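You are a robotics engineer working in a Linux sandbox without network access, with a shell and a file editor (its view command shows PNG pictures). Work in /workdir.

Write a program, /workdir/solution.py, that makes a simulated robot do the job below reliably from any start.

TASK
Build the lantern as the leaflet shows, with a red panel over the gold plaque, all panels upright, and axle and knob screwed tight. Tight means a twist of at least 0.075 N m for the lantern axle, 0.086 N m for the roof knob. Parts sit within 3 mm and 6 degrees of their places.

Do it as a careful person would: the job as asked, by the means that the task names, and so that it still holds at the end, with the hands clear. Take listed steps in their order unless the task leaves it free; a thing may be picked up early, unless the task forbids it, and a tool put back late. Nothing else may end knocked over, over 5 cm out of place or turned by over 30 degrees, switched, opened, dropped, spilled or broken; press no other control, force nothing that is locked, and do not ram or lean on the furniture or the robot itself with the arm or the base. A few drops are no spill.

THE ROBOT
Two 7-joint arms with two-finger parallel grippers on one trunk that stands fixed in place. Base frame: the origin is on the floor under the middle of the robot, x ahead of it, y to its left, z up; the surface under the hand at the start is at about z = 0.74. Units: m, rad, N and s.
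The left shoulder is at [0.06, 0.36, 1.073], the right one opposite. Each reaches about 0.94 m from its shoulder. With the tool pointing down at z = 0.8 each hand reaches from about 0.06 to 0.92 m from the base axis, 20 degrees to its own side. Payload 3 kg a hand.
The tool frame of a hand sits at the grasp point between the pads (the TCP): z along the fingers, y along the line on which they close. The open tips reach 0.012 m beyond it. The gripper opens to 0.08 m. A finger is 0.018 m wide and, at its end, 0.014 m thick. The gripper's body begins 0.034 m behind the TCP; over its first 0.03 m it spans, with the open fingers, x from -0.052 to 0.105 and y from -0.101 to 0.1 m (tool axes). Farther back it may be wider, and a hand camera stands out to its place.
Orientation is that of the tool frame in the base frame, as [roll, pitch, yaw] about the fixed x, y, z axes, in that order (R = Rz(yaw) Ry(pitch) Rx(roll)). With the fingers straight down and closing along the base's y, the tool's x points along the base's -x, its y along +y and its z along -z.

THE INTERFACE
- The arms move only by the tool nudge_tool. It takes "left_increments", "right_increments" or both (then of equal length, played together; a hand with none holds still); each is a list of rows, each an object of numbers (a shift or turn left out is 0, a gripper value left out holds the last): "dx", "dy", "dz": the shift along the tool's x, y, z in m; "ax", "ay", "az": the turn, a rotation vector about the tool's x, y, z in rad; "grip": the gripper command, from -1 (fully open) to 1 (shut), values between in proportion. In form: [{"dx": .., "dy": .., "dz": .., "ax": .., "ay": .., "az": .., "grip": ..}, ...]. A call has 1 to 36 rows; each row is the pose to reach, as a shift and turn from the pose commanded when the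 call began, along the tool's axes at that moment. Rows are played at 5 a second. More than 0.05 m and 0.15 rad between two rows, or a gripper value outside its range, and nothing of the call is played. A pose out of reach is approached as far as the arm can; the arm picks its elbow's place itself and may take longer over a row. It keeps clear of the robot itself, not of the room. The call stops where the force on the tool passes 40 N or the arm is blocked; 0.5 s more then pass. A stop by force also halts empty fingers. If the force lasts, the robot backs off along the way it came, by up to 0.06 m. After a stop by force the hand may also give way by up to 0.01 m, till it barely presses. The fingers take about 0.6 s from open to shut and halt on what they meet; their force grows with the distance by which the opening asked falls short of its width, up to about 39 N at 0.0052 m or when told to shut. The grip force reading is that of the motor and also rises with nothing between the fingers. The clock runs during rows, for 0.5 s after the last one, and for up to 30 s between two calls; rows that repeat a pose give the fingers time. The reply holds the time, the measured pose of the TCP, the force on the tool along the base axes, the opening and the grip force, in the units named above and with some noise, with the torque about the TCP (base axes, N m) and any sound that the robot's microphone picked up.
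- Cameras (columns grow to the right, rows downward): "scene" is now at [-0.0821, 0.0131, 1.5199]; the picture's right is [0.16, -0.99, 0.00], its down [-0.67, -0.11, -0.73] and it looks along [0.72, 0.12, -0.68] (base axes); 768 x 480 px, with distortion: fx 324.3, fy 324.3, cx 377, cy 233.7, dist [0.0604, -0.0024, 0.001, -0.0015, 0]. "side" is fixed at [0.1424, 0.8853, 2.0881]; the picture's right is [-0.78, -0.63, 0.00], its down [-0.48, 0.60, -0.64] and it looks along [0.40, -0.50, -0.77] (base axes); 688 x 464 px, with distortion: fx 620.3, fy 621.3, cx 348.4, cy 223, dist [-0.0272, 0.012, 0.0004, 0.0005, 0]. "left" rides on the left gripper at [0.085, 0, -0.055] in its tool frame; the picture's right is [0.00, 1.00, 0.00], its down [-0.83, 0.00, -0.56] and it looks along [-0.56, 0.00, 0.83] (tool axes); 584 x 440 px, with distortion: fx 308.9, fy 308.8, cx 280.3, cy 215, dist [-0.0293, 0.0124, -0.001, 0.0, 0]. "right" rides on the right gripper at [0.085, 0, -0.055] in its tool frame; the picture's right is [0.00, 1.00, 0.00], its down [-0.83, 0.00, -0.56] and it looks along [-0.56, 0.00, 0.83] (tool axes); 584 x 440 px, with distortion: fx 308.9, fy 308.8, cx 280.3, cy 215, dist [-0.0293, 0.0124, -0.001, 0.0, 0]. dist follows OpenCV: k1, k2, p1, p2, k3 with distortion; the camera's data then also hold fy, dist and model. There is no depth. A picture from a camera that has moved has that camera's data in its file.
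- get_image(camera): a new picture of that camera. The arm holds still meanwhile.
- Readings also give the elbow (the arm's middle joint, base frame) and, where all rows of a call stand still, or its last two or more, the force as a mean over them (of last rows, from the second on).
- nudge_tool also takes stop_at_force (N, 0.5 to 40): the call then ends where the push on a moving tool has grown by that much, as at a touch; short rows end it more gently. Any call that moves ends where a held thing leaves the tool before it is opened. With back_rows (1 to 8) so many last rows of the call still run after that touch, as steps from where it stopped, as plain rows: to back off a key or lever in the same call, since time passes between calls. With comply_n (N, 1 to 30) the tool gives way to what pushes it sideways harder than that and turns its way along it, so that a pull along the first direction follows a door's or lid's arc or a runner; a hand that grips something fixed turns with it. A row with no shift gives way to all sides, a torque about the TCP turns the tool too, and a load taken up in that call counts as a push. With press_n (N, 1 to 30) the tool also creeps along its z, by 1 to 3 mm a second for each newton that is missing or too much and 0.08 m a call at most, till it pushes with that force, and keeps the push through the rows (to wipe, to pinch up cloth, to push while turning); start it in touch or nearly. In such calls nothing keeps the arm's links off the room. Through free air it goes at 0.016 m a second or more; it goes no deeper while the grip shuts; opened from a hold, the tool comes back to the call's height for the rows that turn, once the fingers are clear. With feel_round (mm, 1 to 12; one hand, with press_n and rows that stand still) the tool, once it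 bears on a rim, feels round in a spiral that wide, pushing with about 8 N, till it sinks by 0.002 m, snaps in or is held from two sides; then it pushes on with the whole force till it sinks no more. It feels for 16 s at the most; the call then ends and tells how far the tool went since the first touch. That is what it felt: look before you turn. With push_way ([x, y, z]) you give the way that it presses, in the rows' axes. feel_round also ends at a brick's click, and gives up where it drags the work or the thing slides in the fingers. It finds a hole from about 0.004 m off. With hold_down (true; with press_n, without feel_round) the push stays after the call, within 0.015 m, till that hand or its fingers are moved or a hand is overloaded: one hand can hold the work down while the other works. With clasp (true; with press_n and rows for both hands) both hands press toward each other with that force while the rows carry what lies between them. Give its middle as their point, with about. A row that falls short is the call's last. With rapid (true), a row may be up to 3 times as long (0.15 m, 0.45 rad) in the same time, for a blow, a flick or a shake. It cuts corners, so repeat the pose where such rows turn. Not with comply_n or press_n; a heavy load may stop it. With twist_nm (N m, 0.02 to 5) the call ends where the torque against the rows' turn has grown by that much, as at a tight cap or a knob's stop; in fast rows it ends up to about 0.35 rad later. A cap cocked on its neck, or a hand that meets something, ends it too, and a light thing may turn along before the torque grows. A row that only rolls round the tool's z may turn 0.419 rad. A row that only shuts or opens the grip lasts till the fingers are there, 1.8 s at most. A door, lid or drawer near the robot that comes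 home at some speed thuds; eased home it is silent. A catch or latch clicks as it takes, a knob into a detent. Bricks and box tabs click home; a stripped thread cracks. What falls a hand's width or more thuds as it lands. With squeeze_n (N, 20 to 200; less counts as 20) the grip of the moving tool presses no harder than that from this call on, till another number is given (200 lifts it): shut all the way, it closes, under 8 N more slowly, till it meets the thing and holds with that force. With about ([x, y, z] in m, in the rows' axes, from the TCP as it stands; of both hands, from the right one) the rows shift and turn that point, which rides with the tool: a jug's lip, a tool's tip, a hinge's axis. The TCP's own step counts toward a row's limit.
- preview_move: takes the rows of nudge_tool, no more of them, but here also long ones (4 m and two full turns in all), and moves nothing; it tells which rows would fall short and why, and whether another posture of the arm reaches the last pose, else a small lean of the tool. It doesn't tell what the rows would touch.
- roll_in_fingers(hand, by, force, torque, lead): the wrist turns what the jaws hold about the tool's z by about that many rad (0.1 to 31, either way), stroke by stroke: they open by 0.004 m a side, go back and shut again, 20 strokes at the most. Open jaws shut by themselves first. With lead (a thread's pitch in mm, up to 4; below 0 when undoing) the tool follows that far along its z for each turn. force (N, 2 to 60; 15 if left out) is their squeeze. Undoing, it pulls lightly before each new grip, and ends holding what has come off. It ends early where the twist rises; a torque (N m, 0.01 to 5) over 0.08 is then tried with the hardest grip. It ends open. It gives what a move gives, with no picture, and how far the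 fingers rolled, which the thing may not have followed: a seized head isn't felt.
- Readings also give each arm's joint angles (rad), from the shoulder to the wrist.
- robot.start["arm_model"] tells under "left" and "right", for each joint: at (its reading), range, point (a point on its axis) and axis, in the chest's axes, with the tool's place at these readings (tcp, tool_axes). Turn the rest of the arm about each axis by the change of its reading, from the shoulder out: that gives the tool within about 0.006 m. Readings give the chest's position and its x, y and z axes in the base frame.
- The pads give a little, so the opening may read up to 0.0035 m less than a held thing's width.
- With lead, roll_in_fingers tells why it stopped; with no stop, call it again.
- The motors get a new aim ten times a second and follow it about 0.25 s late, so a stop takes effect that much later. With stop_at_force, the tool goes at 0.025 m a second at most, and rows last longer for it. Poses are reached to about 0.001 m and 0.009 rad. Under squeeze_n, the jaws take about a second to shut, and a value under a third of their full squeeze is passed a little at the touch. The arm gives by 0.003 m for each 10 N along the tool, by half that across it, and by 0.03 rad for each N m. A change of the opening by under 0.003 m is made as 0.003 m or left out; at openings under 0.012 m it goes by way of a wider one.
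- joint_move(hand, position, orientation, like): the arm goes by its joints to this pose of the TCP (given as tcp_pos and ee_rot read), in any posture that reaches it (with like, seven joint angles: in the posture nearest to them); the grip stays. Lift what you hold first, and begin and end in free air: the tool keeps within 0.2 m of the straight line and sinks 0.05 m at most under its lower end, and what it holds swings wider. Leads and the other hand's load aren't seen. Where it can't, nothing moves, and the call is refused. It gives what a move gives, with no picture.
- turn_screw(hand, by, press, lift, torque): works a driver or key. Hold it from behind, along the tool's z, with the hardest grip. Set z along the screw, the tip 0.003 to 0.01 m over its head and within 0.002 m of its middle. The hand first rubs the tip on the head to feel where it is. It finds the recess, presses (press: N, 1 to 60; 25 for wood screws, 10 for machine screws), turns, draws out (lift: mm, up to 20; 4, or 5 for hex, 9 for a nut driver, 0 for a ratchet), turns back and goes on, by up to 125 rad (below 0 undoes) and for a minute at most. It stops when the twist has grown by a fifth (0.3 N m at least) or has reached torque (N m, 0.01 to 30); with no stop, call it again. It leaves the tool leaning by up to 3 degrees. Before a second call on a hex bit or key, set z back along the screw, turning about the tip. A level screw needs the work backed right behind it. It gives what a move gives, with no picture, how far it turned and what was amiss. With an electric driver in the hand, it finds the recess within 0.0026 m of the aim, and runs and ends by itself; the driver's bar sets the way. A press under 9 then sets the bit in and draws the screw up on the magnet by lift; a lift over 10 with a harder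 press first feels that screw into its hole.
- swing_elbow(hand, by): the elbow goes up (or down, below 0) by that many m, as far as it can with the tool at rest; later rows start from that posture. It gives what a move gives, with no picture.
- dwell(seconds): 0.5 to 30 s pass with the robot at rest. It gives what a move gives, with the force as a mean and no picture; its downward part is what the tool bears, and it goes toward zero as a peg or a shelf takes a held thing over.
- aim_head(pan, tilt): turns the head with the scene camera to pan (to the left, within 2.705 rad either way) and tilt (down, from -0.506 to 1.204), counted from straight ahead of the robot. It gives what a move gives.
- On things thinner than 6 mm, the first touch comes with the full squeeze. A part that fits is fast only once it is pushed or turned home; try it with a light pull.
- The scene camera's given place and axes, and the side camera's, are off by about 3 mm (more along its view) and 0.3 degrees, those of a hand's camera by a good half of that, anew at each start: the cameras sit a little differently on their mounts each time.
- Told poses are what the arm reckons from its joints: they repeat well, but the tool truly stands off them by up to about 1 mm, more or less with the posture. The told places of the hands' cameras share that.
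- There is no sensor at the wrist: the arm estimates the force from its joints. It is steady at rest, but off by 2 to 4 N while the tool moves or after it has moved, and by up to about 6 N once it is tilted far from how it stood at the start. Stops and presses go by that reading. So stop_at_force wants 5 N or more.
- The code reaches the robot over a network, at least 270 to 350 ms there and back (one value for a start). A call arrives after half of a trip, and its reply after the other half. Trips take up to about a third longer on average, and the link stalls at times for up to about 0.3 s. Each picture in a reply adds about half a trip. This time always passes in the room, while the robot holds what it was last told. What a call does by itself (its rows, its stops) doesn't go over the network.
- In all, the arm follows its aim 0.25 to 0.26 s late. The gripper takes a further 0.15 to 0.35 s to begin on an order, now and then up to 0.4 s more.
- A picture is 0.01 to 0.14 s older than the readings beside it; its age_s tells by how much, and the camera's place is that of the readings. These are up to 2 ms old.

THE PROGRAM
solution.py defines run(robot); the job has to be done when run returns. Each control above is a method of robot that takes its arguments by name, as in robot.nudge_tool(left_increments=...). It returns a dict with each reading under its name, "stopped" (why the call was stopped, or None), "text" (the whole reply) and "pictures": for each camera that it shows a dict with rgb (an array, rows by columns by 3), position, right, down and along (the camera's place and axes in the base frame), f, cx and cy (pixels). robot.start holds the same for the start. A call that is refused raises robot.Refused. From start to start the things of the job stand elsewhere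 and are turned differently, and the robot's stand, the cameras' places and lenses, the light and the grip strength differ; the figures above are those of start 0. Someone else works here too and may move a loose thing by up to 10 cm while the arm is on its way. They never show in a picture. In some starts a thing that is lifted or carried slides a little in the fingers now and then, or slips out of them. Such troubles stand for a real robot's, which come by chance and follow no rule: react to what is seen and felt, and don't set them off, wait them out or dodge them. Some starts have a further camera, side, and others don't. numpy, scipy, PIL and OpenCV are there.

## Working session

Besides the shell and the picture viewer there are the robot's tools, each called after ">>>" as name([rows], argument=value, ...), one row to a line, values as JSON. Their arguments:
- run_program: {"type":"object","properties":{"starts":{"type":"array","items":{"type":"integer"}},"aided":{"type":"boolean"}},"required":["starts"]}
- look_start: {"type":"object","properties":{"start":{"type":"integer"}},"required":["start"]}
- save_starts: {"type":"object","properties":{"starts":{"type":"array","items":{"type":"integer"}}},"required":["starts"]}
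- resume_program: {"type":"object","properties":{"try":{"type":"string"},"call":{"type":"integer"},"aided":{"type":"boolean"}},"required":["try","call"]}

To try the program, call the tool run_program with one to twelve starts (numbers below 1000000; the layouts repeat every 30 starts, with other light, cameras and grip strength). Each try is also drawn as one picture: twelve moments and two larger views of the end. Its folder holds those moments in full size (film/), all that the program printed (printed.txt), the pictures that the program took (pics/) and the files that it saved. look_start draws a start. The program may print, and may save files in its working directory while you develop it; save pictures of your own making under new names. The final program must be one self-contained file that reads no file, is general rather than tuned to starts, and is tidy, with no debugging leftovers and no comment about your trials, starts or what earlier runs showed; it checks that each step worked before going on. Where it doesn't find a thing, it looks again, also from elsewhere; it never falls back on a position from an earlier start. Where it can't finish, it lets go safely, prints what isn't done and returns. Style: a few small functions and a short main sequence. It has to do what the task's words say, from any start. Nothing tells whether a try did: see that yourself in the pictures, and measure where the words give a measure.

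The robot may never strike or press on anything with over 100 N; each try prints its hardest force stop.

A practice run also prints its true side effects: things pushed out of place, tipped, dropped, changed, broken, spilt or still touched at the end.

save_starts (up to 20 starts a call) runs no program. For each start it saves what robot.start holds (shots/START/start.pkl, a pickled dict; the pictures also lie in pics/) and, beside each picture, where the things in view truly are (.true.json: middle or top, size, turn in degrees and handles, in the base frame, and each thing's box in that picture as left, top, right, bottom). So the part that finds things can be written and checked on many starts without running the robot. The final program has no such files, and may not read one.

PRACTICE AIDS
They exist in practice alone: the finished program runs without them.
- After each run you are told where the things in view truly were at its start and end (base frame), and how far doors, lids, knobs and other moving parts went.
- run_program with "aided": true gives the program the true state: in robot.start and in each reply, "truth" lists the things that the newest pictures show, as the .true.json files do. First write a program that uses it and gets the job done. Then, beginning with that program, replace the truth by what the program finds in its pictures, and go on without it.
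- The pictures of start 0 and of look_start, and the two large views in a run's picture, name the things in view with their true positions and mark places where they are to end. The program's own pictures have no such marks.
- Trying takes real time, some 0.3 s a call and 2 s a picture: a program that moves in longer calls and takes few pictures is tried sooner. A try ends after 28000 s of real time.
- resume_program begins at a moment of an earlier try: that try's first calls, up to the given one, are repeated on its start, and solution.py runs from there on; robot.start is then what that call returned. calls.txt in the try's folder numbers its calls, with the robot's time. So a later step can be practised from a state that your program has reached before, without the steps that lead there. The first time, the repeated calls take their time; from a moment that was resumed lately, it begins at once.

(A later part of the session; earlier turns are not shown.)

```bash
cd /workdir && cat src/k_main.py src/z_dev.py build.py dv.py ed.py l m.py
```

```text
# ---------------------------------------------------------------- the job

def put_away(scene):
    for hand in scene.hands:
        lay_down(scene, hand)
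        hand.go_aside()


def free_hands(scene):
    """Notes what has slipped out of the fingers, and takes the empty hands off whatever they were about."""
    for hand in scene.hands:
        if hand.held:
            hand.read(scene.robot.dwell(seconds=2))
        if not hand.held or hand.opening < hand.grip.width / 2:
            hand.open(hand.opening + 0.015)
            hand.move(hand.within_reach(hand.pose @ Pose(-0.05 * Z)))
            hand.go_aside()


def recover(scene, new_grip):
    """Looks at the table anew and finds the part that was being handled, which may be on its seat after all."""
    free_hands(scene)
    if new_grip:
        put_away(scene)
    part = scene.busy
    if not part or scene.holder(part):
        return survey(scene)
    seat, part.seat, part.fallen = part.seat, None, True
    locate(scene, part, survey(scene, all_round=True))
    if seat and norm(part.pose @ part.middle - scene.base.pose @ seat @ part.middle) < (0.015 if part.threaded else 0.004):
        part.seat, part.pose = seat, scene.base.pose @ seat


def next_part(scene, kind):
    """One in the fingers, else one that lies in the lantern's way, else the nearest in its rack, which makes room for the rest."""
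    def turn_of(part):
        astray = part.fallen * np.sign(norm((part.pose @ part.middle - scene.base.pose.p)[:2]) - 0.2)
        return not scene.holder(part), astray, part.pose.p[0]
    return min((part for part in scene.parts(kind) if not part.seat), key=turn_of)


def attempt(scene, kind, step):
    """Does a step, with a part of this kind if it takes one; after trouble it looks and tries again."""
    parts = []
    for tries in range(TRIES):
        try:
            if tries:
                recover(scene, new_grip=tries == TRIES // 2)
            if kind and not any(part.seat for part in parts):
                parts = [next_part(scene, kind)]
            scene.busy = parts[0] if parts else None
            return step(scene, *parts)
        except Trouble as trouble:
            print("trouble:", trouble)
    raise Trouble(f"no success in {TRIES} tries")


TRIES = 8
STEPS = [("finding the parts", None, survey), ("bringing the base within reach", None, bring_base_near),
         ("axle", "axle", fit_axle), ("finding the plaque", None, survey),
         ("lamp", "lamp", partial(thread_on, z=0.024, hover=0.04)), ("drum", "drum", partial(thread_on, z=0.064, hover=0.03)),
         *[(f"post in socket {k + 1}", "post", partial(set_post, socket=k)) for k in range(6)],
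         *[(f"red panel on side {k + 1}", "red", partial(set_panel, side=k)) for k in (0, 2, 4)],
         *[(f"yellow panel on side {k + 1}", "yellow", partial(set_panel, side=k)) for k in (1, 3, 5)],
         ("roof", "roof", put_roof), ("knob", "knob", screw_knob)]


def run(robot):
    scene = Scene(robot)
    for done, (name, kind, step) in enumerate(STEPS):
        try:
            attempt(scene, kind, step)
        except (Trouble, robot.Refused) as trouble:
            print(f"Stopped: {trouble}. Not done:", ", ".join(name for name, _, _ in STEPS[done:]))
            break
        print("done:", name)
    try:
        put_away(scene)
    except (Trouble, robot.Refused) as trouble:
        print("The hands aren't clear:", trouble)
# dev logging (written to log.txt, never part of the final build)
import sys, time, pickle, traceback, builtins
np.set_printoptions(precision=4, suppress=True, linewidth=200)
_log = open('log.txt', 'w'); _n = [0, 0.0]; _truth = {}
def L(*a): builtins.print(f'[{_n[0]} {_n[1]:.0f}s]', *a, file=_log, flush=True)
def print(*a):
    L('PRINT', *a)
    if not str(a[0]).startswith('done'): builtins.print(f'[{_n[0]} {_n[1]:.0f}s]', *[str(x)[:110] for x in a])
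class Spy:
    def __init__(s, r): s.r = r; s.start = r.start; s.Refused = r.Refused
    def __getattr__(s, k):
        def f(**kw):
            _n[0] += 1
            try: rep = getattr(s.r, k)(**kw)
            except s.Refused as e: L(k, 'REFUSED', e); raise
            _n[1] = rep.get('time', _n[1])
            for t in rep.get('truth', []) or []: _truth[(t['name'], _n[0], tuple(t['centre']))] = t
            if k == 'get_image': L('pic', kw['camera']); return rep
            h = kw.get('hand') or ('left' if 'left_increments' in kw else 'right')
            rows = kw.get(h + '_increments', [])
            o = {a: b for a, b in kw.items() if 'increments' not in a and a not in ('hand', 'push_way', 'like', 'orientation', 'position')}
            ex = [l[:110] for l in rep['text'].split('\n') if l and not l.startswith(('left_', 'right_', 'time', 'chest', 'head', 'stopped')) and 'joints allow' not in l and 'stops so far' not in l]
            if k[:4] == 'roll': L(list(rep)[-8:], rep.get('fingers rolled'))
            L(k[:5], h[0], len(rows), o or '', rep[h + '_tcp_pos'], 'F', rep[h + '_ft_force'], 'o', rep[h + '_opening'], rep[h + '_finger_force'], 'q', np.round(rep[h + '_joint angles'], 1), (rep['stopped'] or '')[:120], *ex)
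            return rep
        return f
def _wrapfit(name):
    f = globals()[name]
    def g(views, shape, pose, *a, **k):
        r = f(views, shape, pose, *a, **k)
        if name == 'best_fit':
            nm = getattr(shape, '__name__', None) or getattr(getattr(shape, 'func', None), '__name__', '')
            L('  fit', sys._getframe(1).f_code.co_name, nm, r[0].p, 'd', ((r[0].p - pose.p) * 1e3).round(1), (rotvec(r[0].R @ pose.R.T) * 1e3).round(), f'share {r[1]:.2f}')
        else: L('  knob', r[0].p, r[0].R[:, 2].round(2), f'share {r[1]:.2f}')
        return r
    globals()[name] = g
_wrapfit('best_fit'); _wrapfit('fit_knob')
_search = Map.search
def _s(self, probes, yaws, allowed=1):
    r = _search(self, probes, yaws, allowed); L('  search', [k for k, v in LOOKS.items() if v[0] is probes], r[0].p, f'yaw {r[0].yaw:.2f} score {r[1]:.2f}'); return r
Map.search = _s
_plan = Scene.plan
def _p(self, part, places, grips):
    t = time.time(); h, g, p = _plan(self, part, places, grips); room = Room(self.others(part)); w = g.opening
    L('  plan', part.name, h.name, g.p, g.width, 'twists %.2f %.2f' % (h.twist(part.pose @ g), h.twist(p @ g)), 'stretch %.3f %.3f' % (h.stretch(part.pose @ g), h.stretch(p @ g)), 'cost %.1f %.1f' % (room.cost(h, part.pose @ g, w), room.cost(h, p @ g, w)), 'lean %.2f' % np.arccos(-(part.pose @ g).R[2, 2].clip(-1, 1)), p.p, f'{time.time() - t:.1f}s')
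    return h, g, p
Scene.plan = _p
def _trace(name):
    f = globals()[name]
    def g(*a, **k):
        L('>', name, *[x.name for x in a if hasattr(x, 'name')]); r = f(*a, **k)
        if name == 'locate': L('  located', a[1].pose @ a[1].middle, a[1].pose.R[2].round(2), 'axis', a[1].pose.R[:, 2].round(2))
        if name in ('hunt', 'fit_any_way'): P = r if name == 'hunt' else r[0]; L('  ' + name, P @ a[2 if name == 'hunt' else 1].middle, P.R[:, 2].round(2), '' if name == 'hunt' else round(r[1], 2))
        return r
    globals()[name] = g
for _x in 'locate hunt fit_any_way hand_over draw_free recover lay_down survey take screw stand_up drag'.split(): _trace(_x)
_attempt = attempt; _k = [0]
def _pp(P): return P and (P.p, P.R)
def attempt(scene, kind, step):
    st = dict(k=_k[0], n=_n[0], things={k: (_pp(t.pose), t.slot, _pp(t.seat)) for k, t in scene.things.items()}, err=[h.camera_error for h in scene.hands], plaque=scene.plaque_known,
              more={k: (t.play, t.fallen) for k, t in scene.things.items()},
              edge=None if scene.bare is None else np.packbits(scene.table_edge > 0), bare=None if scene.bare is None else np.packbits(scene.bare))
    pickle.dump(st, open(f'state_{_n[0]:04d}.pkl', 'wb')); _k[0] += 1
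    return _attempt(scene, kind, step)
DROPS = {}; ONLY = None; _dice = [None]
_follow = Hand.follow
def _f(self, way, goal, **o):
    key = self.held and next((k for k in DROPS if k in self.held.name and DROPS[k] > 0), None)
    if key and len(way) > 12 and 'hand_over' not in [f.name for f in traceback.extract_stack()] and self.pose.p[2] < 0.97 and _dice[0].random() < 0.8:
        DROPS[key] -= 1; i = int(len(way) * _dice[0].uniform(0.05, 0.9)); way = [self.within_reach(p) for p in way]
        self.move(self.pose.shifted(0.025 * Z), *way[:i + 1], **o); held, self.held = self.held, None
        builtins.print(f'[{_n[0]}] DROP', held.name, (self.pose @ self.hold).p.round(3)); L('DROP', held.name)
        self.move(*way[i + 1:i + 5], opening=self.opening + 0.012, **o); self.shut(); self.held = held
        raise Trouble('injected drop')
    return _follow(self, way, goal, **o)
Hand.follow = _f
_run = run; RESUME = None
def run(robot):
    global STEPS, Scene
    _dice[0] = np.random.default_rng(int(abs(robot.start['pictures']['scene']['f'] if 'scene' in robot.start['pictures'] else 1) * 1000))
    if RESUME:
        st = pickle.loads(RESUME); _n[0] = st['n']; _k[0] = st['k']; STEPS = STEPS[st['k']:]
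        class R2:
            start = dict(robot.start, pictures={h: robot.get_image(camera=h)['pictures'][h] for h in ('left', 'right')})
        sc = Scene(R2); spy = Spy(robot); sc.robot = spy; sc.plaque_known = st['plaque']; _n[0] += 2
        for h, e in zip(sc.hands, st['err']): h.camera_error = e; h.robot = spy
        for k, (p, slot, seat) in st['things'].items(): t = sc.things[k]; t.pose = p and Pose(*p); t.slot = slot; t.seat = seat and Pose(*seat); t.play, t.fallen = st['more'][k]
        un = lambda b: np.unpackbits(b)[:GRID[..., 0].size].reshape(GRID.shape[:2]) > 0
        top = un(st['edge']); sc.table_edge = distance_to(~top) + .01 * top; sc.bare = un(st['bare']); Scene = lambda r: sc
    if ONLY: STEPS = [s for s in STEPS if __import__('re').search(ONLY, s[0])]
    try: _run(Spy(robot))
    except Exception: L(traceback.format_exc()); raise
    finally: builtins.print('end at call', _n[0], 'time', _n[1])
# build.py [dev [RUN CALL] [NAME=VALUE ...]]
import glob,sys
s=''.join(open(f).read() for f in sorted(glob.glob('/workdir/src/[a-y]_*.py')))
a=[x for x in sys.argv if '=' not in x]
if 'dev' in a: s+='\n\n'+open('/workdir/src/z_dev.py').read()+''.join(x+'\n' for x in sys.argv if '=' in x)
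if len(a)>3: s+=f"RESUME = {open(glob.glob(f'/workdir/runs/{a[2]}*/state_{int(a[3]):04d}.pkl')[0],'rb').read()!r}\n"
open('/workdir/solution.py','w').write(s); compile(s,'s','exec'); print(len(s.split('\n')),'lines')
import pickle,glob,json,re,sys,time
for f in sorted(glob.glob('/workdir/src/[a-y]_*.py')): exec(compile(open(f).read(),f,'exec'))
from geo import load
np.set_printoptions(precision=4,suppress=True,linewidth=160)
def truth(s):
    seen={}
    for f in sorted(glob.glob(f'/workdir/shots/{s%30}/pics/*.true.json')):
        for t in json.load(open(f))['things']: seen[(t['name'],tuple(t['centre']))]=t
    return lambda n:[t for t in seen.values() if n in t['name']]
def draw(v,rgb,samples,sc=2,col=(0,255,0),im=None,g=0.7):
    if im is None: im=cv2.resize((255*(rgb[:,:,::-1]/255.)**g).astype(np.uint8),None,fx=sc,fy=sc,interpolation=cv2.INTER_CUBIC)
    for q,s in zip(v.project(samples[0]),samples[3]):
        if s: cv2.circle(im,(int((q[0]+.5)*sc*16-8),int((q[1]+.5)*sc*16-8)),16,col,-1,cv2.LINE_AA,4)
    return im
import functools
@functools.cache
def cal(run,hand): return camera_error(load(run,'000_'+hand)) if hand in('left','right') else np.zeros(3)
def V(run,name):
    p=load(run,name); v=View(p,cal(run,name.split('_')[1])); v.rgb=p['rgb']; return v
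def crop(v,samples,sc=3,pad=15,size=None,g=0.7):
    im=draw(v,v.rgb,samples,sc,g=g); q=v.project(samples[0]); a=np.clip(q.min(0)-pad,0,None)*sc; b=(q.max(0)+pad)*sc
    im=im[int(a[1]):int(b[1]),int(a[0]):int(b[0])][::-1,::-1]
    if size:
        k=size/max(im.shape[:2]); im=cv2.resize(im,None,fx=k,fy=k,interpolation=cv2.INTER_AREA)[:size,:size]; o=np.zeros((size,size,3),np.uint8); o[:im.shape[0],:im.shape[1]]=im; return o
    return im
def sheet(ims,cols,f='/workdir/tmp/a.png'):
    ims=list(ims)
    while len(ims)%cols: ims.append(ims[0]*0)
    cv2.imwrite(f,np.vstack([np.hstack(ims[i:i+cols]) for i in range(0,len(ims),cols)]))
def samples(shape,pose,v):
    pts=np.concatenate([e[0] for e in shape(pose.inverse()@v.camera.p)]); return pose@pts
def draw(v,rgb,pts,sc=2,col=(0,255,0),im=None,g=0.7):
    if im is None: im=cv2.resize((255*(rgb[:,:,::-1]/255.)**g).astype(np.uint8),None,fx=sc,fy=sc,interpolation=cv2.INTER_CUBIC)
    for q in v.project(pts): cv2.circle(im,(int((q[0]+.5)*sc*16-8),int((q[1]+.5)*sc*16-8)),18,col,-1,cv2.LINE_AA,4)
    return im
def crop(v,pts,sc=3,pad=15,size=None,g=0.7):
    im=draw(v,v.rgb,pts,sc,g=g); q=v.project(pts); a=np.clip(q.min(0)-pad,0,None)*sc; b=(q.max(0)+pad)*sc
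    im=im[int(a[1]):int(b[1]),int(a[0]):int(b[0])][::-1,::-1]
    if size:
        w,h=(size,size) if np.isscalar(size) else size
        k=min(w/im.shape[1],h/im.shape[0]); im=cv2.resize(im,None,fx=k,fy=k,interpolation=cv2.INTER_AREA)[:h,:w]; o=np.zeros((h,w,3),np.uint8); o[:im.shape[0],:im.shape[1]]=im; return o
    return im
def V(run,name):
    p=load(run,name); h=name.split('_')[1]
    has=glob.glob(f'/workdir/runs/{run}*/pics/000_left.png')
    v=View(p,cal(run if has else '010',h)); v.rgb=p['rgb']; v.tool=View(p).camera@MOUNT.inverse(); return v
def tilt_of(P): return rotvec(P.R)
def gfit(groups,shape,k0,ks,reaches=(5,3,3,2,2,2)):
    """groups: [(views,pose,spread)]; shape(eye,k). joint fit of shape params and poses"""
    k0=np.array(k0,float); ks=np.array(ks,float); n=len(k0); N=n+6*len(groups); x=np.zeros(N)
    def P(i,x):
        _,pose,sp=groups[i]; y=x[n+6*i:n+6*i+6]*np.array(sp); return Pose(pose.p+y[:3],turn(y[3:])@pose.R)
    for reach in reaches:
        J=[];G=[];W=[]
        for i,(views,_,_) in enumerate(groups):
            now=P(i,x)
            for v in views:
                eye=now.inverse()@v.camera.p
                def S(x): return list(map(np.concatenate,zip(*shape(eye,k0+x[:n]*ks))))
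                pts,tg,c=S(x); nr,gap,w,seen=find_edges(v,now@pts,tg@now.R.T,c,reach); q=v.project(now@pts)
                j=np.zeros((len(pts),N))
                for a in list(range(n))+list(range(n+6*i,n+6*i+6)):
                    y=x.copy(); y[a]+=1e-3; p2=S(y)[0] if a<n else pts
                    if p2.shape==pts.shape: j[:,a]=((v.project(P(i,y)@p2)-q)*nr).sum(1)*1e3
                J.append(j);G.append(gap);W.append(w)
        J=np.vstack(J);G=np.concatenate(G);W=np.concatenate(W); st=np.zeros(N)
        for sc in (.6,.4,.25,.2):
            t=W/(1+((G-J@st)/(sc*reach))**2)**2/2; H=(J.T*t)@J+np.eye(N); st=np.linalg.solve(H,(J.T*t)@G-x)
        x=x+st
    print('k',k0+x[:n]*ks,'sd mm',np.sqrt(np.diag(np.linalg.inv(H)))[:n]*ks*1e3,'share',round(W[abs(G)<1.2].sum()/len(W),2))
    return k0+x[:n]*ks,[P(i,x) for i in range(len(groups))]
MOUNT = Pose((0.085, 0, -0.0555), turn((-0.4675, -0.4675, 1.5202)))
def camera_error(picture):
    view = View(picture); tool = view.camera @ MOUNT.inverse()
    found, _ = best_fit([view], pads_shape, tool, [0.003] * 3 + [0] * 3, tool)
    return (tool.p - found.p) @ view.camera.R
def picname(run,call):
    run=glob.glob(f'/workdir/runs/{run}*')[0]
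    calls=[int(re.match(r'\[(\d+)',l).group(1)) for l in open(f'{run}/log.txt') if ' pic ' in l]
    fs=sorted((f.split('/')[-1][:-4] for f in glob.glob(f'{run}/pics/*.png') if '/000_' not in f),key=lambda f:int(f.split('_')[0]))
    return fs[len(fs)-len(calls)+calls.index(call)]
def VC(run,call): return V(run,picname(run,call))
def state(run,call):
    f=[f for f in sorted(glob.glob(f'/workdir/runs/{run}*/state_*.pkl')) if int(f[-8:-4])<=call][-1]; st=pickle.load(open(f,'rb')); th=all_things()
    old='post 0' in st['things']
    for k,(p,slot,seat) in st['things'].items(): t=th[NEW(k) if old else k]; t.pose=p and Pose(*p); t.slot=slot; t.seat=seat and Pose(*seat)
    return th
def NEW(k): return k[:-1]+str(int(k[-1])+1) if k[-1].isdigit() else k
def sub(f,a,b,n=1):
    f='/workdir/src/'+f if '/' not in f else f
    s=open(f).read(); assert a in s,(f,a); open(f,'w').write(s.replace(a,b,n))
def cut(f,a,b,new):
    f='/workdir/src/'+f if '/' not in f else f
    s=open(f).read(); i=s.index(a); j=s.index(b,i) if b else len(s); open(f,'w').write(s[:i]+new+s[j:])
#!/bin/sh
python /workdir/lg.py "$@" | grep -v '<genexpr>'
# m.py cols scale RUN:name[:x0,y0,x1,y1] ... (hand pictures are turned by 180 degrees; the crop is in the turned picture)
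from dv import *
cols,W=int(sys.argv[1]),int(sys.argv[2]); H=W*3//4; ims=[]; run=None
for a in sys.argv[3:]:
    p=a.split(':')
    if p[0]: run=glob.glob(f'/workdir/runs/{p[0]}*')[0]
    if p[1][0]=='c': p[1]=picname(run.split('/')[-1],int(p[1][1:]))
    f=sorted(glob.glob(f'{run}/pics/{p[1]}*.png')+glob.glob(f'{run}/{p[1]}*.png')+glob.glob(f'{run}/{p[1]}*.jpg'))[0]; im=cv2.imread(f)
    if '/pics/' in f and('left' in f or 'right' in f): im=im[::-1,::-1]
    if len(p)>2: x0,y0,x1,y1=map(int,p[2].split(',')); im=im[y0:y1,x0:x1]
    k=min(W/im.shape[1],H/im.shape[0]); im=cv2.resize((255*(im/255.)**.8).astype(np.uint8),None,fx=k,fy=k,interpolation=cv2.INTER_CUBIC if k>1 else cv2.INTER_AREA)[:H,:W]
    o=np.zeros((H,W,3),np.uint8); o[:im.shape[0],:im.shape[1]]=im; cv2.putText(o,f.split('/')[-1][:-4],(5,18),0,0.55,(0,0,255),2); ims.append(o)
while len(ims)%cols: ims.append(ims[0]*0)
cv2.imwrite('/workdir/tmp/a.png',np.vstack([np.hstack(ims[i:i+cols]) for i in range(0,len(ims),cols)]))
```

```bash
cd /workdir && ls runs | tail -20; cat lg.py; cat t_mock.py; cat t8.py
```

```text
024_start43
024_start51
024_start55
025_start60
025_start61
025_start62
025_start63
025_start65
025_start66
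025_start68
025_start69
026_start60
027_start70
027_start71
027_start72
027_start73
028_start102
028_start76
028_start79
028_start90
import sys,glob,re
# lg.py RUN first last [regex]
f=glob.glob(f'/workdir/runs/{sys.argv[1]}*/log.txt')[0]; a,b=int(sys.argv[2]),int(sys.argv[3]); n=0
for l in open(f):
    m=re.match(r'\[(\d+) ',l); n=int(m.group(1)) if m else n
    if a<=n<=b and (len(sys.argv)<5 or re.search(sys.argv[4],l)) and ' pic ' not in l:
        l=re.sub(r'stopped in row (\d+) \(\w+ hand\): the force on the tool changed by as much.*',r'TOUCH\1',l.rstrip())
        l=re.sub(r' +',' ',l).replace('[ ','[').replace(' ]',']').replace("'",'').replace('stop_at_force','sf').replace('_shape','').replace('fit_standing','st').replace(', ',' ')
        l=re.sub(r'(?<![\d.])0\.(?=\d)','.',l); l=re.sub(r'(?<=\d)\.(?!\d)','',l).replace('-0 ','0 ').replace('-0]','0]')
        print(l[:int(__import__("os").environ.get("W",210))])
# kinematic mock: catches python errors and counts rows.  t_mock.py DROP_RATE N...
import sys; RATE=float(sys.argv.pop(1))
src=open('t_plan.py').read().split("def P(")[0]; exec(src)
import inspect, builtins, collections
MOST=99; TRUE={}; STAT=collections.Counter()
def where(): return [f.function for f in inspect.stack()[3:9]]
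class Mock:
    class Refused(Exception): pass
    def __init__(s,n):
        s.start=pickle.load(open(f'shots/{n}/start.pkl','rb')); s.r=dict(s.start); s.t=0; s.n=0; s.pics=0; s.dice=np.random.default_rng(n)
        s.mount={h:s.pose(h).inverse()@View(s.start['pictures'][h]).camera for h in('left','right')}
    def pose(s,h): return Pose(s.r[h+'_tcp_pos'],Rotation.from_euler('xyz',s.r[h+'_ee_rot']).as_matrix())
    def get_image(s,camera):
        p=dict(s.start['pictures'][camera]); s.pics+=1
        if camera in s.mount: c=s.pose(camera)@s.mount[camera]; p.update(position=c.p,right=c.R[:,0],down=c.R[:,1],along=c.R[:,2])
        return dict(s.r,pictures={camera:p})
    def dwell(s,seconds): s.t+=seconds; return dict(s.r,stopped=None)
    def nudge_tool(s,**k):
        h='left' if 'left_increments' in k else 'right'; rows=k[h+'_increments']; P0=last=s.pose(h); assert 1<=len(rows)<=36; s.n+=1
        H=[x for x in SC.hands if x.name==h][0]; O=[x for x in SC.hands if x is not H][0]; w=H.side*H.angles[6]; dist=0; said=set(); st=inspect.stack(); fn=[f.function for f in st]
        hts=relief([t for t in SC.others(SC.busy) if t.name!='leaflet']); s.r['stopped']=None
        def say(k,*a):
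            if k not in said: said.add(k); builtins.print('  ',k,h,*a,fn[3:9])
        for r in rows:
            P=P0@Pose([r.get(a,0) for a in('dx','dy','dz')],turn([r.get(a,0) for a in('ax','ay','az')]))
            assert norm(P.p-last.p)<=.05 and norm(rotvec(P.R@last.R.T))<=.15,(norm(P.p-last.p),norm(rotvec(P.R@last.R.T))); dist+=norm(P.p-last.p); last=P; w=H.twist(P,w)
            if abs(w+H.side*PI/4)>2.86: say('wrist out',round(w,2))
            if H.stretch(P)>.7194 and 'look_over' not in fn: say('stretched',P.p)
            if 'grip' in r: s.r[h+'_opening']=(1-r['grip'])*.04
            pts=H.body(P,s.r[h+'_opening'])
            if (pts[:,2]<hts[cells(pts)]-.002).any() and 'drag' not in fn: say('hits',P.p,[t.name for t in SC.others(SC.busy) if (pts[:,2]<relief([t])[cells(pts)]-.002).any()])
            gap=norm(pts[:,None]-O.body(O.pose,O.opening)).min()
            if gap<.012: say('hands meet',P.p,round(gap,3))
            if H.held and 'carry' in fn and s.dice.random()<RATE/25*.3**STAT[H.held.name] and STAT['drops']<MOST and not (H.held.name in('roof','lamp')):
                part=H.held; STAT[part.name]+=1; STAT['drops']+=1; gapm=distance_to(relief(SC.others(part))>0)
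                for _ in range(1000):
                    mid=at(P.p+s.dice.normal(0,.06,3),TABLE); R=turn(s.dice.uniform(0,7)*Z)@turn(PI/2*X)@turn((s.dice.uniform(0,7) if 'panel' not in part.name else 0)*Z)
                    T=at_rest(part,Pose(mid,R)@Pose(-part.middle)); c=cells(T@part.points)
                    if gapm[c].min()>0 and SC.table_edge[c].min()>0: break
                TRUE[part.name]=T; s.r[h+'_opening']=0; s.r['stopped']='the held thing left the tool'; builtins.print('  drop',part.name,mid.round(2)); break
        s.t+=.9+(dist/.025 if 'stop_at_force' in k else len(rows)/5)
        if st[3].function=='take' and st[2].function=='shut': s.r[h+'_opening']=st[3].frame.f_locals['grip'].width
        s.r[h+'_tcp_pos']=P.p; s.r[h+'_ee_rot']=Rotation.from_matrix(P.R).as_euler('xyz'); s.r[h+'_joint angles']=[0]*6+[w*H.side]
        if st[3].function=='drag' and 'stop_at_force' in k: s.r['stopped']='changed by'; s.r[h+'_tcp_pos']=P.p+.012*Z; STAT['drags']+=1
        return dict(s.r)
    def joint_move(s,hand,position,orientation,like):
        s.t+=5; builtins.print('  joint_move',hand,np.round(position,2),where()); s.r[hand+'_tcp_pos']=position; s.r[hand+'_ee_rot']=orientation; s.r[hand+'_joint angles']=[0]*6+[like[6]]; return dict(s.r,stopped=None)
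    def roll_in_fingers(s,**k): s.t+=k['by']*4; return dict(s.r,**{'fingers rolled':k['by']})
def best_fit(views,shape,pose,*a,**k):
    fit(views,shape,pose,*a,reaches=(2,)); return pose,.8
def fit_knob(views,knob,middle): return (Pose(at(knob.pose.p,TABLE+.0122),turn(bearing(knob.pose.R[:,2])*Z)@LYING) if knob.pose.R[2,2]<.7 else standing(at(middle,TABLE))),.8
def fit_any_way(views,part,poses,flips=0): return poses[0],.8
def hunt(views,clues,part,places):
    if part.name in TRUE: part.pose=TRUE.pop(part.name)
    return part.pose
def survey(scene,all_round=False):
    for hand,spot in sorted(zip(scene.hands,LOOKOUTS[0]),key=lambda m:abs(m[0].pose.p[1])-abs(m[1][1])): scene.cross(hand,hand.within_reach(Pose((*spot,1.12),down(0,.35))),None if hand.held else .08)
    return [h.look() for h in scene.hands]
STEPS=[(a,b,survey if 'finding' in a else c) for a,b,c in STEPS]
_S=Scene
def print(*a):
    if a[0]!='done:' and 'left the tool' not in str(a[-1]): builtins.print(*[str(x)[:100] for x in a])
for n in map(int,sys.argv[1:]):
    Scene=_S; SC=setup(n); m=Mock(n); SC.robot=m; STAT.clear()
    for h in SC.hands: h.robot=m
    Scene=lambda r:SC
    t=time.time(); run(m); print(n,'calls',m.n,'pics',m.pics,'sim time',round(m.t),'cpu',round(time.time()-t),'drops',STAT['drops'],'drags',STAT['drags'])
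# t8.py KIND N...: one forced drop in the step of this kind, with the earlier parts seated
import sys,warnings; warnings.simplefilter('ignore'); KIND=sys.argv[1]; NS=list(map(int,sys.argv[2:])); sys.argv=[0,'0']
exec(open('t_mock.py').read())
def forward(sc,k):
    th=sc.things; here=sc.base.pose.p; goal=working_spot(sc); off=distance_to_way(here,goal)
    for p in map(th.get,('drum','lamp','knob')):
        if off[cells(p.pose.p[None])]<(.22 if p.name=='knob' else .155): p.pose=standing(free_spots(sc,p,off>(.24 if p.name=='knob' else .19))[0])
    th['knob'].pose=standing(at(th['knob'].pose.p,TABLE)); sc.put(sc.base,Pose(goal,sc.base.pose.R))
    for name,kind,step in STEPS[:k]:
        if not kind: continue
        p=sorted([p for p in sc.parts(kind) if not p.seat],key=lambda p:p.pose.p[0])[0]; kw=getattr(step,'keywords',{})
        if kind=='post': p.seat=standing(at(SOCKET*heading(SIXTHS[kw['socket']]),.01),SIXTHS[kw['socket']])
        elif 'side' in kw: a=SIXTHS[kw['side']]+PI/6; p.seat=standing(at(SOCKET*.866*heading(a),.023),a+PI/2)
        else: p.seat=standing((0,0,dict(axle=.022,lamp=.024,drum=.064,roof=.1395)[kind]))
        p.slot=None; p.pose=sc.base.pose@p.seat
def pic(sc,part):
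    im=np.dstack([(sc.table_edge>0)*90+sc.bare*60]*3).astype(np.uint8); h=relief(sc.others(part)); im[h>0]=np.c_[(h[h>0]-.74)*1200,255-(h[h>0]-.74)*1200,0*h[h>0]+80].clip(0,255)
    im[relief([part])>0]=(0,0,255); im[cells(part.pose.p[None])]=255; return cv2.resize(im[20:200,30:-30][::-1,::-1].copy(),None,fx=1.5,fy=1.5,interpolation=0)
ims=[]; bad=0; drags=0; _print=print
for n in NS:
    Scene=_S; SC=setup(n%30); m=Mock(n%30); m.dice=np.random.default_rng(n); SC.robot=m; STAT.clear(); RATE=2; TRIES=2
    for h in SC.hands: h.robot=m
    ks=[i for i,s in enumerate(STEPS) if s[1] and re.match(KIND,s[1])]; k=ks[m.dice.integers(len(ks))]; forward(SC,k)
    import io,contextlib; buf=io.StringIO(); ok=True; MOST=1
    with contextlib.redirect_stdout(buf):
        try: attempt(SC,*STEPS[k][1:])
        except Trouble: ok=False
    out=[l for l in buf.getvalue().split('\n') if l and not l.startswith('  drop')]; drags+=STAT['drags']
    if not ok or out:
        builtins.print(n,STEPS[k][0],'ok' if ok else 'FAIL','drags',STAT['drags'],(SC.busy.pose@SC.busy.middle).round(2),*[o[:130] for o in out[:1]])
    if not ok: bad+=1; ims.append(cv2.putText(pic(SC,SC.busy),str(n),(3,18),0,.6,(255,255,255),2))
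builtins.print(KIND,'fails',bad,'of',len(NS),'drags',drags)
if ims: sheet(ims,3,f'tmp/f_{KIND[:3]}.png')
```

```bash
cd /workdir && for r in runs/028* runs/029* runs/03*; do [ -d $r ] && echo $r && grep -E "PRINT" $r/log.txt | cut -c1-150; done
```

```text
runs/028_start102
[5 4s] PRINT done: finding the parts
[18 35s] PRINT trouble: the knob isn't seen where it was
[59 144s] PRINT trouble: the knob isn't seen where it was
[113 273s] PRINT trouble: the knob isn't seen where it was
[162 394s] PRINT done: bringing the base within reach
[183 472s] PRINT trouble: the left hand stopped in row 8 (left hand): the force on the tool passed its limit at 44 N (the readings are from after the 
[205 525s] PRINT trouble: no hand gets at the axle
[230 584s] PRINT trouble: no hand gets at the axle
[252 636s] PRINT trouble: no hand gets at the axle
[273 673s] PRINT trouble: no hand gets over the axle
[295 738s] PRINT trouble: no hand gets at the axle
[317 794s] PRINT trouble: no hand gets at the axle
[339 848s] PRINT trouble: no hand gets at the axle
[339 848s] PRINT Stopped: no success in 8 tries. Not done: axle, finding the plaque, lamp, drum, post in socket 1, post in socket 2, post in socket 3,
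runs/028_start76
[5 4s] PRINT done: finding the parts
[51 124s] PRINT done: bringing the base within reach
[81 295s] PRINT done: axle
[86 303s] PRINT done: finding the plaque
[100 339s] PRINT done: lamp
[114 375s] PRINT done: drum
[127 397s] PRINT done: post in socket 1
[140 423s] PRINT done: post in socket 2
[153 451s] PRINT done: post in socket 3
[167 479s] PRINT done: post in socket 4
[179 506s] PRINT done: post in socket 5
[193 533s] PRINT done: post in socket 6
[211 576s] PRINT done: red panel on side 1
[227 610s] PRINT done: red panel on side 3
[242 642s] PRINT done: red panel on side 5
[260 677s] PRINT done: yellow panel on side 2
[276 710s] PRINT done: yellow panel on side 4
[292 744s] PRINT trouble: the yellow panel 3 isn't seen in its place
[314 784s] PRINT trouble: can't find the base
[333 824s] PRINT trouble: can't find the base
[352 864s] PRINT trouble: can't find the base
[373 908s] PRINT trouble: can't find the base
[392 950s] PRINT trouble: can't find the base
[411 991s] PRINT trouble: can't find the base
[430 1031s] PRINT trouble: can't find the base
[430 1031s] PRINT Stopped: no success in 8 tries. Not done: yellow panel on side 6, roof, knob
runs/028_start79
[5 5s] PRINT done: finding the parts
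[56 185s] PRINT trouble: the left hand stopped in row 1 (left hand): the force on the tool passed its limit at 40 N (the readings are from after the s
[132 431s] PRINT trouble: the knob isn't seen where it was
[165 536s] PRINT trouble: the left hand stopped in row 1 (left hand): the force on the tool passed its limit at 40 N (the readings are from after the 
[186 592s] PRINT trouble: the left hand stopped in row 3 (left hand): the force on the tool passed its limit at 40 N (the readings are from after the 
[219 674s] PRINT done: bringing the base within reach
[251 848s] PRINT done: axle
[256 856s] PRINT done: finding the plaque
[269 887s] PRINT done: lamp
[282 924s] PRINT done: drum
[296 954s] PRINT done: post in socket 1
[309 984s] PRINT done: post in socket 2
[323 1013s] PRINT done: post in socket 3
[337 1046s] PRINT done: post in socket 4
[352 1074s] PRINT done: post in socket 5
[366 1117s] PRINT done: post in socket 6
[382 1157s] PRINT done: red panel on side 1
[399 1190s] PRINT done: red panel on side 3
[415 1224s] PRINT done: red panel on side 5
[431 1261s] PRINT done: yellow panel on side 2
[449 1297s] PRINT done: yellow panel on side 4
[451 1303s] PRINT trouble: the yellow panel 3 isn't seen where it was
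[470 1338s] PRINT trouble: can't find the base
[489 1377s] PRINT trouble: can't find the base
[508 1416s] PRINT trouble: can't find the base
[529 1458s] PRINT trouble: can't find the base
[548 1498s] PRINT trouble: can't find the base
[567 1538s] PRINT trouble: can't find the base
[586 1577s] PRINT trouble: can't find the base
[586 1577s] PRINT Stopped: no success in 8 tries. Not done: yellow panel on side 6, roof, knob
runs/028_start90
[5 5s] PRINT done: finding the parts
[66 170s] PRINT done: bringing the base within reach
[94 342s] PRINT done: axle
[99 349s] PRINT done: finding the plaque
[114 384s] PRINT done: lamp
[116 391s] PRINT trouble: the drum isn't seen where it was
[156 498s] PRINT done: drum
[168 521s] PRINT done: post in socket 1
[181 549s] PRINT done: post in socket 2
[195 580s] PRINT done: post in socket 3
[209 609s] PRINT done: post in socket 4
[223 637s] PRINT done: post in socket 5
[235 663s] PRINT done: post in socket 6
[253 704s] PRINT done: red panel on side 1
[268 735s] PRINT done: red panel on side 3
[286 770s] PRINT done: red panel on side 5
[302 804s] PRINT done: yellow panel on side 2
[318 837s] PRINT done: yellow panel on side 4
[336 875s] PRINT done: yellow panel on side 6
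[347 910s] PRINT trouble: the roof isn't seen in the fingers
[359 940s] PRINT trouble: the roof isn't seen in the fingers
[379 987s] PRINT trouble: can't find the base
[399 1041s] PRINT trouble: can't find the base
[423 1099s] PRINT trouble: can't find the base
[442 1137s] PRINT trouble: can't find the base
[461 1177s] PRINT trouble: can't find the base
[480 1216s] PRINT trouble: can't find the base
[480 1216s] PRINT Stopped: no success in 8 tries. Not done: roof, knob
```

```bash
cd /workdir && ./l 028_start76 290 335 'search|fit_stand|fit st|PRINT' | head -60; ./l 028_start90 360 400 'search|fit st|PRINT' | head -24
```

```text
[292 744s] PRINT trouble: the yellow panel 3 isnt seen in its place
[314 784s] search [base] [.64 -.002 .74] yaw 2.00 score .63
[314 784s] fit st base [.6309 -.0007 .7396] d [-9.1 1.3 -.4] [0 0 3] share .26
[314 784s] fit st base [.631 -.0007 .7398] d [-2.9 -.1 -.2] [0 0 3] share .26
[314 784s] search [roof] [.904 .242 .74] yaw 1.06 score .94
[314 784s] fit st roof [.9095 .2419 .7397] d [5.5 -.1 -.3] [0 0 0] share .71
[314 784s] fit st roof [.9094 .2419 .7398] d [-.4 -.1 -.2] [0 0 0] share .71
[314 784s] search [block] [.592 .326 .74] yaw -.07 score .66
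[314 784s] fit st block [.592 .3247 .7396] d [0 -1.3 -.4] [-2 0 3] share .77
[314 784s] fit st block [.592 .3247 .7396] d [-.8 -.3 -.4] [-2 0 3] share .76
[314 784s] search [comb] [.732 -.286 .74] yaw -2.21 score .46
[314 784s] fit st comb [.7335 -.2859 .741] d [1.5 .1 1] [0 0 16] share .68
[314 784s] fit st comb [.7335 -.2859 .741] d [1.1 2.1 1] [0 0 16] share .67
[314 784s] search [leaflet] [.992 -.194 .74] yaw .00 score .92
[314 784s] search [knob] [.552 -.406 .74] yaw .00 score .92
[314 784s] PRINT trouble: cant find the base
[333 824s] search [base] [.644 .002 .74] yaw 2.00 score .62
[333 824s] fit st base [.6314 -.0007 .7398] d [-12.6 -2.7 -.2] [0 0 6] share .26
[333 824s] fit st base [.631 -.0013 .7399] d [-2.9 -.7 -.1] [0 0 30] share .29
[333 824s] search [roof] [.904 .242 .74] yaw 1.06 score .94
[333 824s] fit st roof [.9097 .2419 .7397] d [5.7 -.1 -.3] [0 0 0] share .69
[333 824s] fit st roof [.9097 .2419 .7397] d [.3 0 -.3] [0 0 0] share .70
[333 824s] search [block] [.592 .326 .74] yaw -.07 score .66
[333 824s] fit st block [.592 .3245 .7397] d [0 -1.5 -.3] [-1 0 0] share .80
[333 824s] fit st block [.592 .3245 .7397] d [0 -.2 -.3] [-1 0 0] share .81
[333 824s] search [comb] [.732 -.286 .74] yaw -2.20 score .45
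[333 824s] fit st comb [.7338 -.2862 .7408] d [1.8 -.2 .8] [0 1 0] share .67
[333 824s] fit st comb [.7338 -.2862 .7408] d [.3 -.3 .8] [0 1 0] share .67
[333 824s] search [leaflet] [.992 -.194 .74] yaw .00 score .92
[333 824s] search [knob] [.552 -.406 .74] yaw .00 score .94
[333 824s] PRINT trouble: cant find the base
[368 957s] search [base] [1.088 .35 .74] yaw 2.59 score .55
[368 957s] search [block] [.684 .39 .74] yaw -.00 score .57
[368 957s] search [comb] [.708 -.198 .74] yaw -1.77 score .39
[368 957s] search [leaflet] [1.04 -.226 .74] yaw .00 score .90
[368 957s] search [knob] [.684 -.442 .74] yaw .00 score .94
[373 969s] search [base] [.664 .046 .74] yaw 2.16 score .55
[373 969s] search [block] [.692 .39 .74] yaw -.00 score .57
[373 969s] search [comb] [.708 -.198 .74] yaw -1.77 score .41
[373 969s] search [leaflet] [1.04 -.226 .74] yaw .00 score .91
[373 969s] search [knob] [.684 -.442 .74] yaw .00 score .94
[379 987s] search [base] [.824 .618 .74] yaw 1.63 score .58
[379 987s] search [block] [.692 .39 .74] yaw -.00 score .61
[379 987s] search [comb] [.708 -.202 .74] yaw -1.77 score .40
[379 987s] search [leaflet] [1.04 -.226 .74] yaw .00 score .89
[379 987s] search [knob] [.684 -.446 .74] yaw .00 score .91
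[379 987s] PRINT trouble: cant find the base
[388 1010s] search [base] [1.032 .394 .74] yaw 1.98 score .54
[388 1010s] search [block] [.684 .39 .74] yaw .00 score .56
[388 1010s] search [comb] [.708 -.202 .74] yaw -1.77 score .39
[388 1010s] search [leaflet] [1.04 -.226 .74] yaw .00 score .91
[388 1010s] search [knob] [.684 -.442 .74] yaw .00 score .93
[393 1022s] search [base] [.664 .046 .74] yaw 2.16 score .56
[393 1022s] search [block] [.692 .39 .74] yaw .00 score .58
[393 1022s] search [comb] [.708 -.198 .74] yaw -1.77 score .40
```

```bash
cd /workdir && W=190 ./l 028_start102 163 232 | grep -v "search\|fit st \(roof\|block\|comb\|drum\|lamp\|base\)\|fit_any_way axle" | head -90
```

```text
[163 402s] nudge r 11 [.4205 -.5004 1.1214] F [.5 .5 .4] o .0799 .1 q [-.9 -.6 .5 2.5 .3 1.2 -.6]
[164 405s] nudge l 8 [.5807 .2044 .9924] F [-.3 -1.2 1.7] o .0255 .0 q [.3 .1 0 2.2 0 .9 -.1]
[165 405s] fit st axle [.5887 .2016 .7602] d [7.3 -2.5 .2] [0 1 0] share .77
[166 409s] nudge l 3 {sf: 10} [.5891 .2017 .928] F [.3 -2.0 1.5] o .0255 .0 q [.3 .2 0 2.2 0 .7 0]
[167 409s] fit st axle [.5891 .2013 .7601] d [.5 -.4 -.1] [-3 1 1] share .60
[168 411s] nudge l 1 {squeeze_n: 200} [.589 .2017 .928] F [.7 -1.3 1.4] o .0074 32.2 q [.3 .2 0 2.2 0 .7 0]
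[169 417s] nudge l 23 [.6281 -.0025 .9589] F [.4 -1.4 .5] o .0074 31.7 q [.5 .5 .1 1.7 -.1 1 .1]
[170 417s] fit see_held axle [.6295 -.0035 .788] d [.4 .3 -2.5] [0 -4 0] share .56
[170 417s] fit see_held axle [.6255 -.0014 .7907] d [-3.5 2.4 .2] [6 10 0] share .59
[170 417s] fit see_lantern base [.6294 -.0012 .7404] d [.5 2.2 .4] [0 0 -1] share .93
[171 418s] nudge l 1 [.6294 -.0014 .9529] F [-.2 -.9 .1] o .0074 32.0 q [.5 .5 .1 1.7 -.1 1 .1]
[172 420s] nudge l 1 {sf: 8} [.6295 -.0012 .9439] F [-.2 -.7 1.6] o .0074 32.3 q [.5 .5 .1 1.7 -.1 1 .1] TOUCH1
[173 422s] nudge l 1 {sf: 8} [.6298 -.001 .9438] F [-1.6 -1.7 .6] o .0074 32.2 q [.5 .5 .1 1.7 -.1 1 .1] TOUCH1
[174 439s] nudge l 1 {press_n: 10 feel_round: 4} [.6299 -.002 .9428] F [1.1 -1.0 7.3] o .0074 32.6 q [.5 .5 .1 1.7 -.1 1 .1] the left tool went since the first touch: [-.0004 -.0008 -.001]
[175 440s] nudge l 1 {sf: 8} [.6294 -.0026 .9418] F [-.8 -1.2 .9] o .0074 31.9 q [.5 .5 .1 1.7 -.1 1 .1] TOUCH1
[176 458s] nudge l 1 {press_n: 10 feel_round: 4} [.6306 -.002 .9277] F [-.3 -1.3 8.0] o .0074 31.9 q [.5 .5 .1 1.7 -.1 .9 .1] the left tool went since the first touch: [.001 .0002 -.001]
[177 460s] nudge l 1 [.6307 -.0022 .9276] F [-.3 -1.6 1.1] o .0233 .1 q [.5 .5 .1 1.7 -.1 .9 .1]
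[178 462s] nudge l 2 [.6294 -.002 .9922] F [-1.4 -2.2 .8] o .0233 .0 q [.5 .5 .1 1.6 -.1 1.1 .1]
[178 462s] > screw axle
[179 464s] nudge l 5 [.6301 -.0011 .9753] F [.6 .5 1.5] o .0503 .0 q [.5 .5 .1 1.7 -.1 1 0]
[181 468s] nudge l 14 [.6296 -.0012 .9743] F [1.0 -1.2 2.5] o .0503 .0 q [.3 .5 .4 1.7 -.2 1 -1.4]
[182 468s] fit height_over_seat axle [.6251 -.0014 .7646] d [-4.3 -.2 2.6] [0 -2 0] share .51
[182 468s] fit height_over_seat axle [.625 -.0013 .7697] d [-4.3 -.1 -.3] [0 -2 0] share .49
[182 468s] fit height_over_seat axle [.6251 -.0014 .7787] d [-4.3 -.2 .7] [0 -2 0] share .47
[182 468s] fit height_over_seat axle [.625 -.0013 .7845] d [-4.4 -.2 -2.5] [1 -2 0] share .44
[182 468s] fit height_over_seat axle [.625 -.0014 .7963] d [-4.4 -.2 .3] [0 -1 0] share .42
[183 472s] nudge l 8 [.6301 -.0063 .9617] F [-1.2 -1.9 4.1] o .0233 .1 q [.4 .5 .3 1.7 -.1 1 -.8] stopped in row 8 (left hand): the force on the tool passed its limit at 44 N (the readings a
[183 472s] PRINT trouble: the left hand stopped in row 8 (left hand): the force on the tool passed its limit at 44 N (the readings are from after the stop); the commanded pose is now the mea
[183 472s] > recover
[184 473s] nudge l 1 [.6301 -.0056 .9617] F [-1.3 -1.0 4.2] o .0385 .0 q [.4 .5 .3 1.7 -.1 1 -.8]
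[185 475s] nudge l 2 [.6297 -.0039 1.0097] F [-.5 -2.0 .0] o .0385 .1 q [.3 .4 .3 1.6 -.1 1.1 -.8]
[186 479s] nudge l 19 [.4219 .5004 1.1211] F [-.3 -2.1 1.1] o .0385 .1 q [-.2 -.5 -.2 2.5 -.1 1.2 -.3]
[187 480s] nudge r 1 [.4206 -.5004 1.1212] F [-.7 -.4 1.8] o .0799 .1 q [-.9 -.6 .5 2.5 .3 1.2 -.6]
[188 482s] nudge r 2 [.4203 -.5003 1.1718] F [.2 .0 .7] o .0799 .0 q [-.9 -.6 .4 2.3 .2 1.4 -.6]
[189 483s] nudge r 5 [.4201 -.4997 1.1196] F [.0 -.3 2.4] o .0799 .0 q [-.9 -.6 .5 2.5 .3 1.2 -.6]
[189 483s] > survey
[190 487s] nudge l 11 [.6614 .2801 1.1185] F [-1.0 -1.2 .9] o .0799 .1 q [0 .4 .1 1.3 0 1.7 .1]
[191 490s] nudge r 11 [.6603 -.2011 1.1198] F [.7 -1.0 -.8] o .0799 .0 q [-.4 .6 .9 1.2 -.3 1.8 .5]
[194 493s] nudge l 8 [.5992 .5005 1.1195] F [-2.2 -1.1 .1] o .0799 .1 q [-.2 .2 0 1.6 -.1 1.6 -.2]
[195 496s] nudge r 8 [.6397 -.0499 1.1203] F [.0 1.2 -.1] o .0799 .0 q [-.1 .8 .9 1 -.4 1.9 .7]
[198 500s] nudge r 14 [.6001 -.5005 1.1196] F [-.2 .1 -.2] o .0799 .1 q [-1 .3 .9 1.6 -.3 1.7 -.1]
[199 504s] nudge l 14 [.6398 .0505 1.1204] F [-1.5 -.9 1.2] o .0799 .1 q [.3 .6 .2 1 0 1.8 .5]
[202 504s] knob [.5338 -.5829 .7522] [1 -.04 0] share .33
[202 504s] > locate axle
[202 504s] > hunt axle
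[202 504s] hunt [.9908 -.081 .8291] [.36 -.15 .92]
[203 521s] nudge l 14 [.4214 .5009 1.1191] F [.8 -.6 .1] o .0799 .0 q [-.1 -.5 -.2 2.5 -.1 1.2 -.3]
[204 525s] nudge r 14 [.832 -.1254 1.0266] F [-.2 -1.7 .8] o .0799 .0 q [-.1 .9 .8 1.1 -.7 1.1 .3]
[205 525s] > hunt axle
[205 525s] hunt [.9755 -.0875 .8297] [-.37 -.02 .93]
[205 525s] fit_any_way [.9906 -.0769 .8297] [.34 -.04 .94] .42
[205 525s] located [.9906 -.0769 .8313] [0 .31 .95] axis [.26 -.17 .95]
[205 525s] PRINT trouble: no hand gets at the axle
[205 525s] > recover
[206 527s] nudge l 1 [.4214 .5009 1.1191] F [-1.0 -1.4 .2] o .0799 .0 q [-.1 -.5 -.2 2.5 -.1 1.2 -.3]
[207 528s] nudge l 2 [.4212 .5009 1.169] F [-.8 -1.8 1.0] o .0799 .0 q [-.1 -.6 -.2 2.3 -.1 1.3 -.3]
[208 530s] nudge l 5 [.4204 .4999 1.1201] F [-.8 -2.0 1.3] o .0799 .1 q [-.1 -.5 -.2 2.5 -.1 1.2 -.3]
[209 531s] nudge r 1 [.8319 -.1254 1.0267] F [-.4 -1.0 .2] o .0799 .1 q [-.1 .9 .8 1.1 -.7 1.1 .3]
[210 533s] nudge r 2 [.8202 -.1284 1.0749] F [.3 -1.0 .4] o .0799 .0 q [-.2 .8 .8 1.1 -.6 1.2 .3]
[211 537s] nudge r 18 [.4195 -.4992 1.1198] F [-.3 -.2 .2] o .0799 .0 q [-1 -.6 .6 2.5 .3 1.3 -.7]
[212 538s] nudge r 2 [.4197 -.4998 1.1993] F [-.2 -1.1 .0] o .0799 .0 q [-1 -.7 .5 2.3 .3 1.5 -.7]
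[213 540s] joint r 0 [.4201 -.5001 1.2007] F [-.6 -.2 .5] o .0799 .0 q [-.4 -.5 0 2.3 0 1.4 -.4]
[214 542s] nudge r 4 [.4195 -.5002 1.1195] F [-.1 -1.1 -.5] o .0799 .1 q [-.4 -.5 0 2.5 0 1.2 -.4]
[214 542s] > survey
[215 545s] nudge l 11 [.6592 .2796 1.1193] F [-1.5 -1.8 -.1] o .0799 .0 q [.1 .4 0 1.3 0 1.7 .1]
[216 548s] nudge r 11 [.6614 -.2002 1.1196] F [.8 .0 -.8] o .0799 .0 q [0 .5 .4 1.2 -.1 1.8 .3]
[219 552s] nudge l 8 [.5998 .501 1.1191] F [-.6 -1.1 .6] o .0799 .1 q [-.1 .2 -.1 1.6 -.1 1.7 -.2]
[220 554s] nudge r 8 [.6392 -.0495 1.1203] F [-.3 -.8 .2] o .0799 .0 q [.2 .6 .4 1 -.1 1.8 .6]
[223 559s] nudge r 14 [.6003 -.5008 1.1191] F [-.2 .6 -.9] o .0799 .0 q [-.3 .2 .1 1.6 -.1 1.7 -.2]
[224 563s] nudge l 14 [.6398 .0508 1.1209] F [-.6 -1.2 1.0] o .0799 .1 q [.3 .6 .2 1 .1 1.8 .5]
[227 563s] knob [.5554 -.5628 .7522] [0 -1 0] share .34
[227 563s] > locate axle
[227 563s] > hunt axle
[227 563s] hunt [1.0024 -.0791 .8274] [.42 -.14 .9]
[228 580s] nudge l 14 [.4196 .5001 1.1199] F [-.8 -1.9 1.9] o .0799 .1 q [-.1 -.6 -.2 2.5 -.1 1.2 -.3]
[229 584s] nudge r 14 [.8433 -.1236 1.0273] F [1.2 -1.3 .9] o .0799 .1 q [.1 .9 .3 1 -.2 1.1 .1]
[230 584s] > hunt axle
[230 584s] hunt [1.0137 -.1145 .8238] [.32 -.41 .86]
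[230 584s] fit_any_way [1.0019 -.0747 .828] [.39 -.03 .92] .39
[230 584s] located [1.0019 -.0747 .8291] [0 -.39 .92] axis [.39 .04 .92]
[230 584s] PRINT trouble: no hand gets at the axle
[230 584s] > recover
[231 586s] nudge l 1 [.42 .5001 1.1203] F [.5 -.2 1.4] o .0799 .0 q [-.1 -.5 -.2 2.5 -.1 1.2 -.3]
[232 588s] nudge l 2 [.4201 .5 1.1703] F [-.5 -1.2 -.3] o .0799 .1 q [-.1 -.6 -.2 2.3 -.1 1.3 -.3]
```

```bash
cd /workdir && grep " pic " runs/028_start102/log.txt | sed -n '/\[18[0-9]/,/\[205/p' | tr '\n' ' '; python m.py 3 560 028_start102:c182 :c192 :c193 :c196 :c200 :c205
```

```text
[180 464s] pic left [182 468s] pic left [192 490s] pic left [193 490s] pic right [196 496s] pic left [197 496s] pic right [200 504s] pic left [201 504s] pic right [202 504s] pic scene [205 525s] pic right 
```

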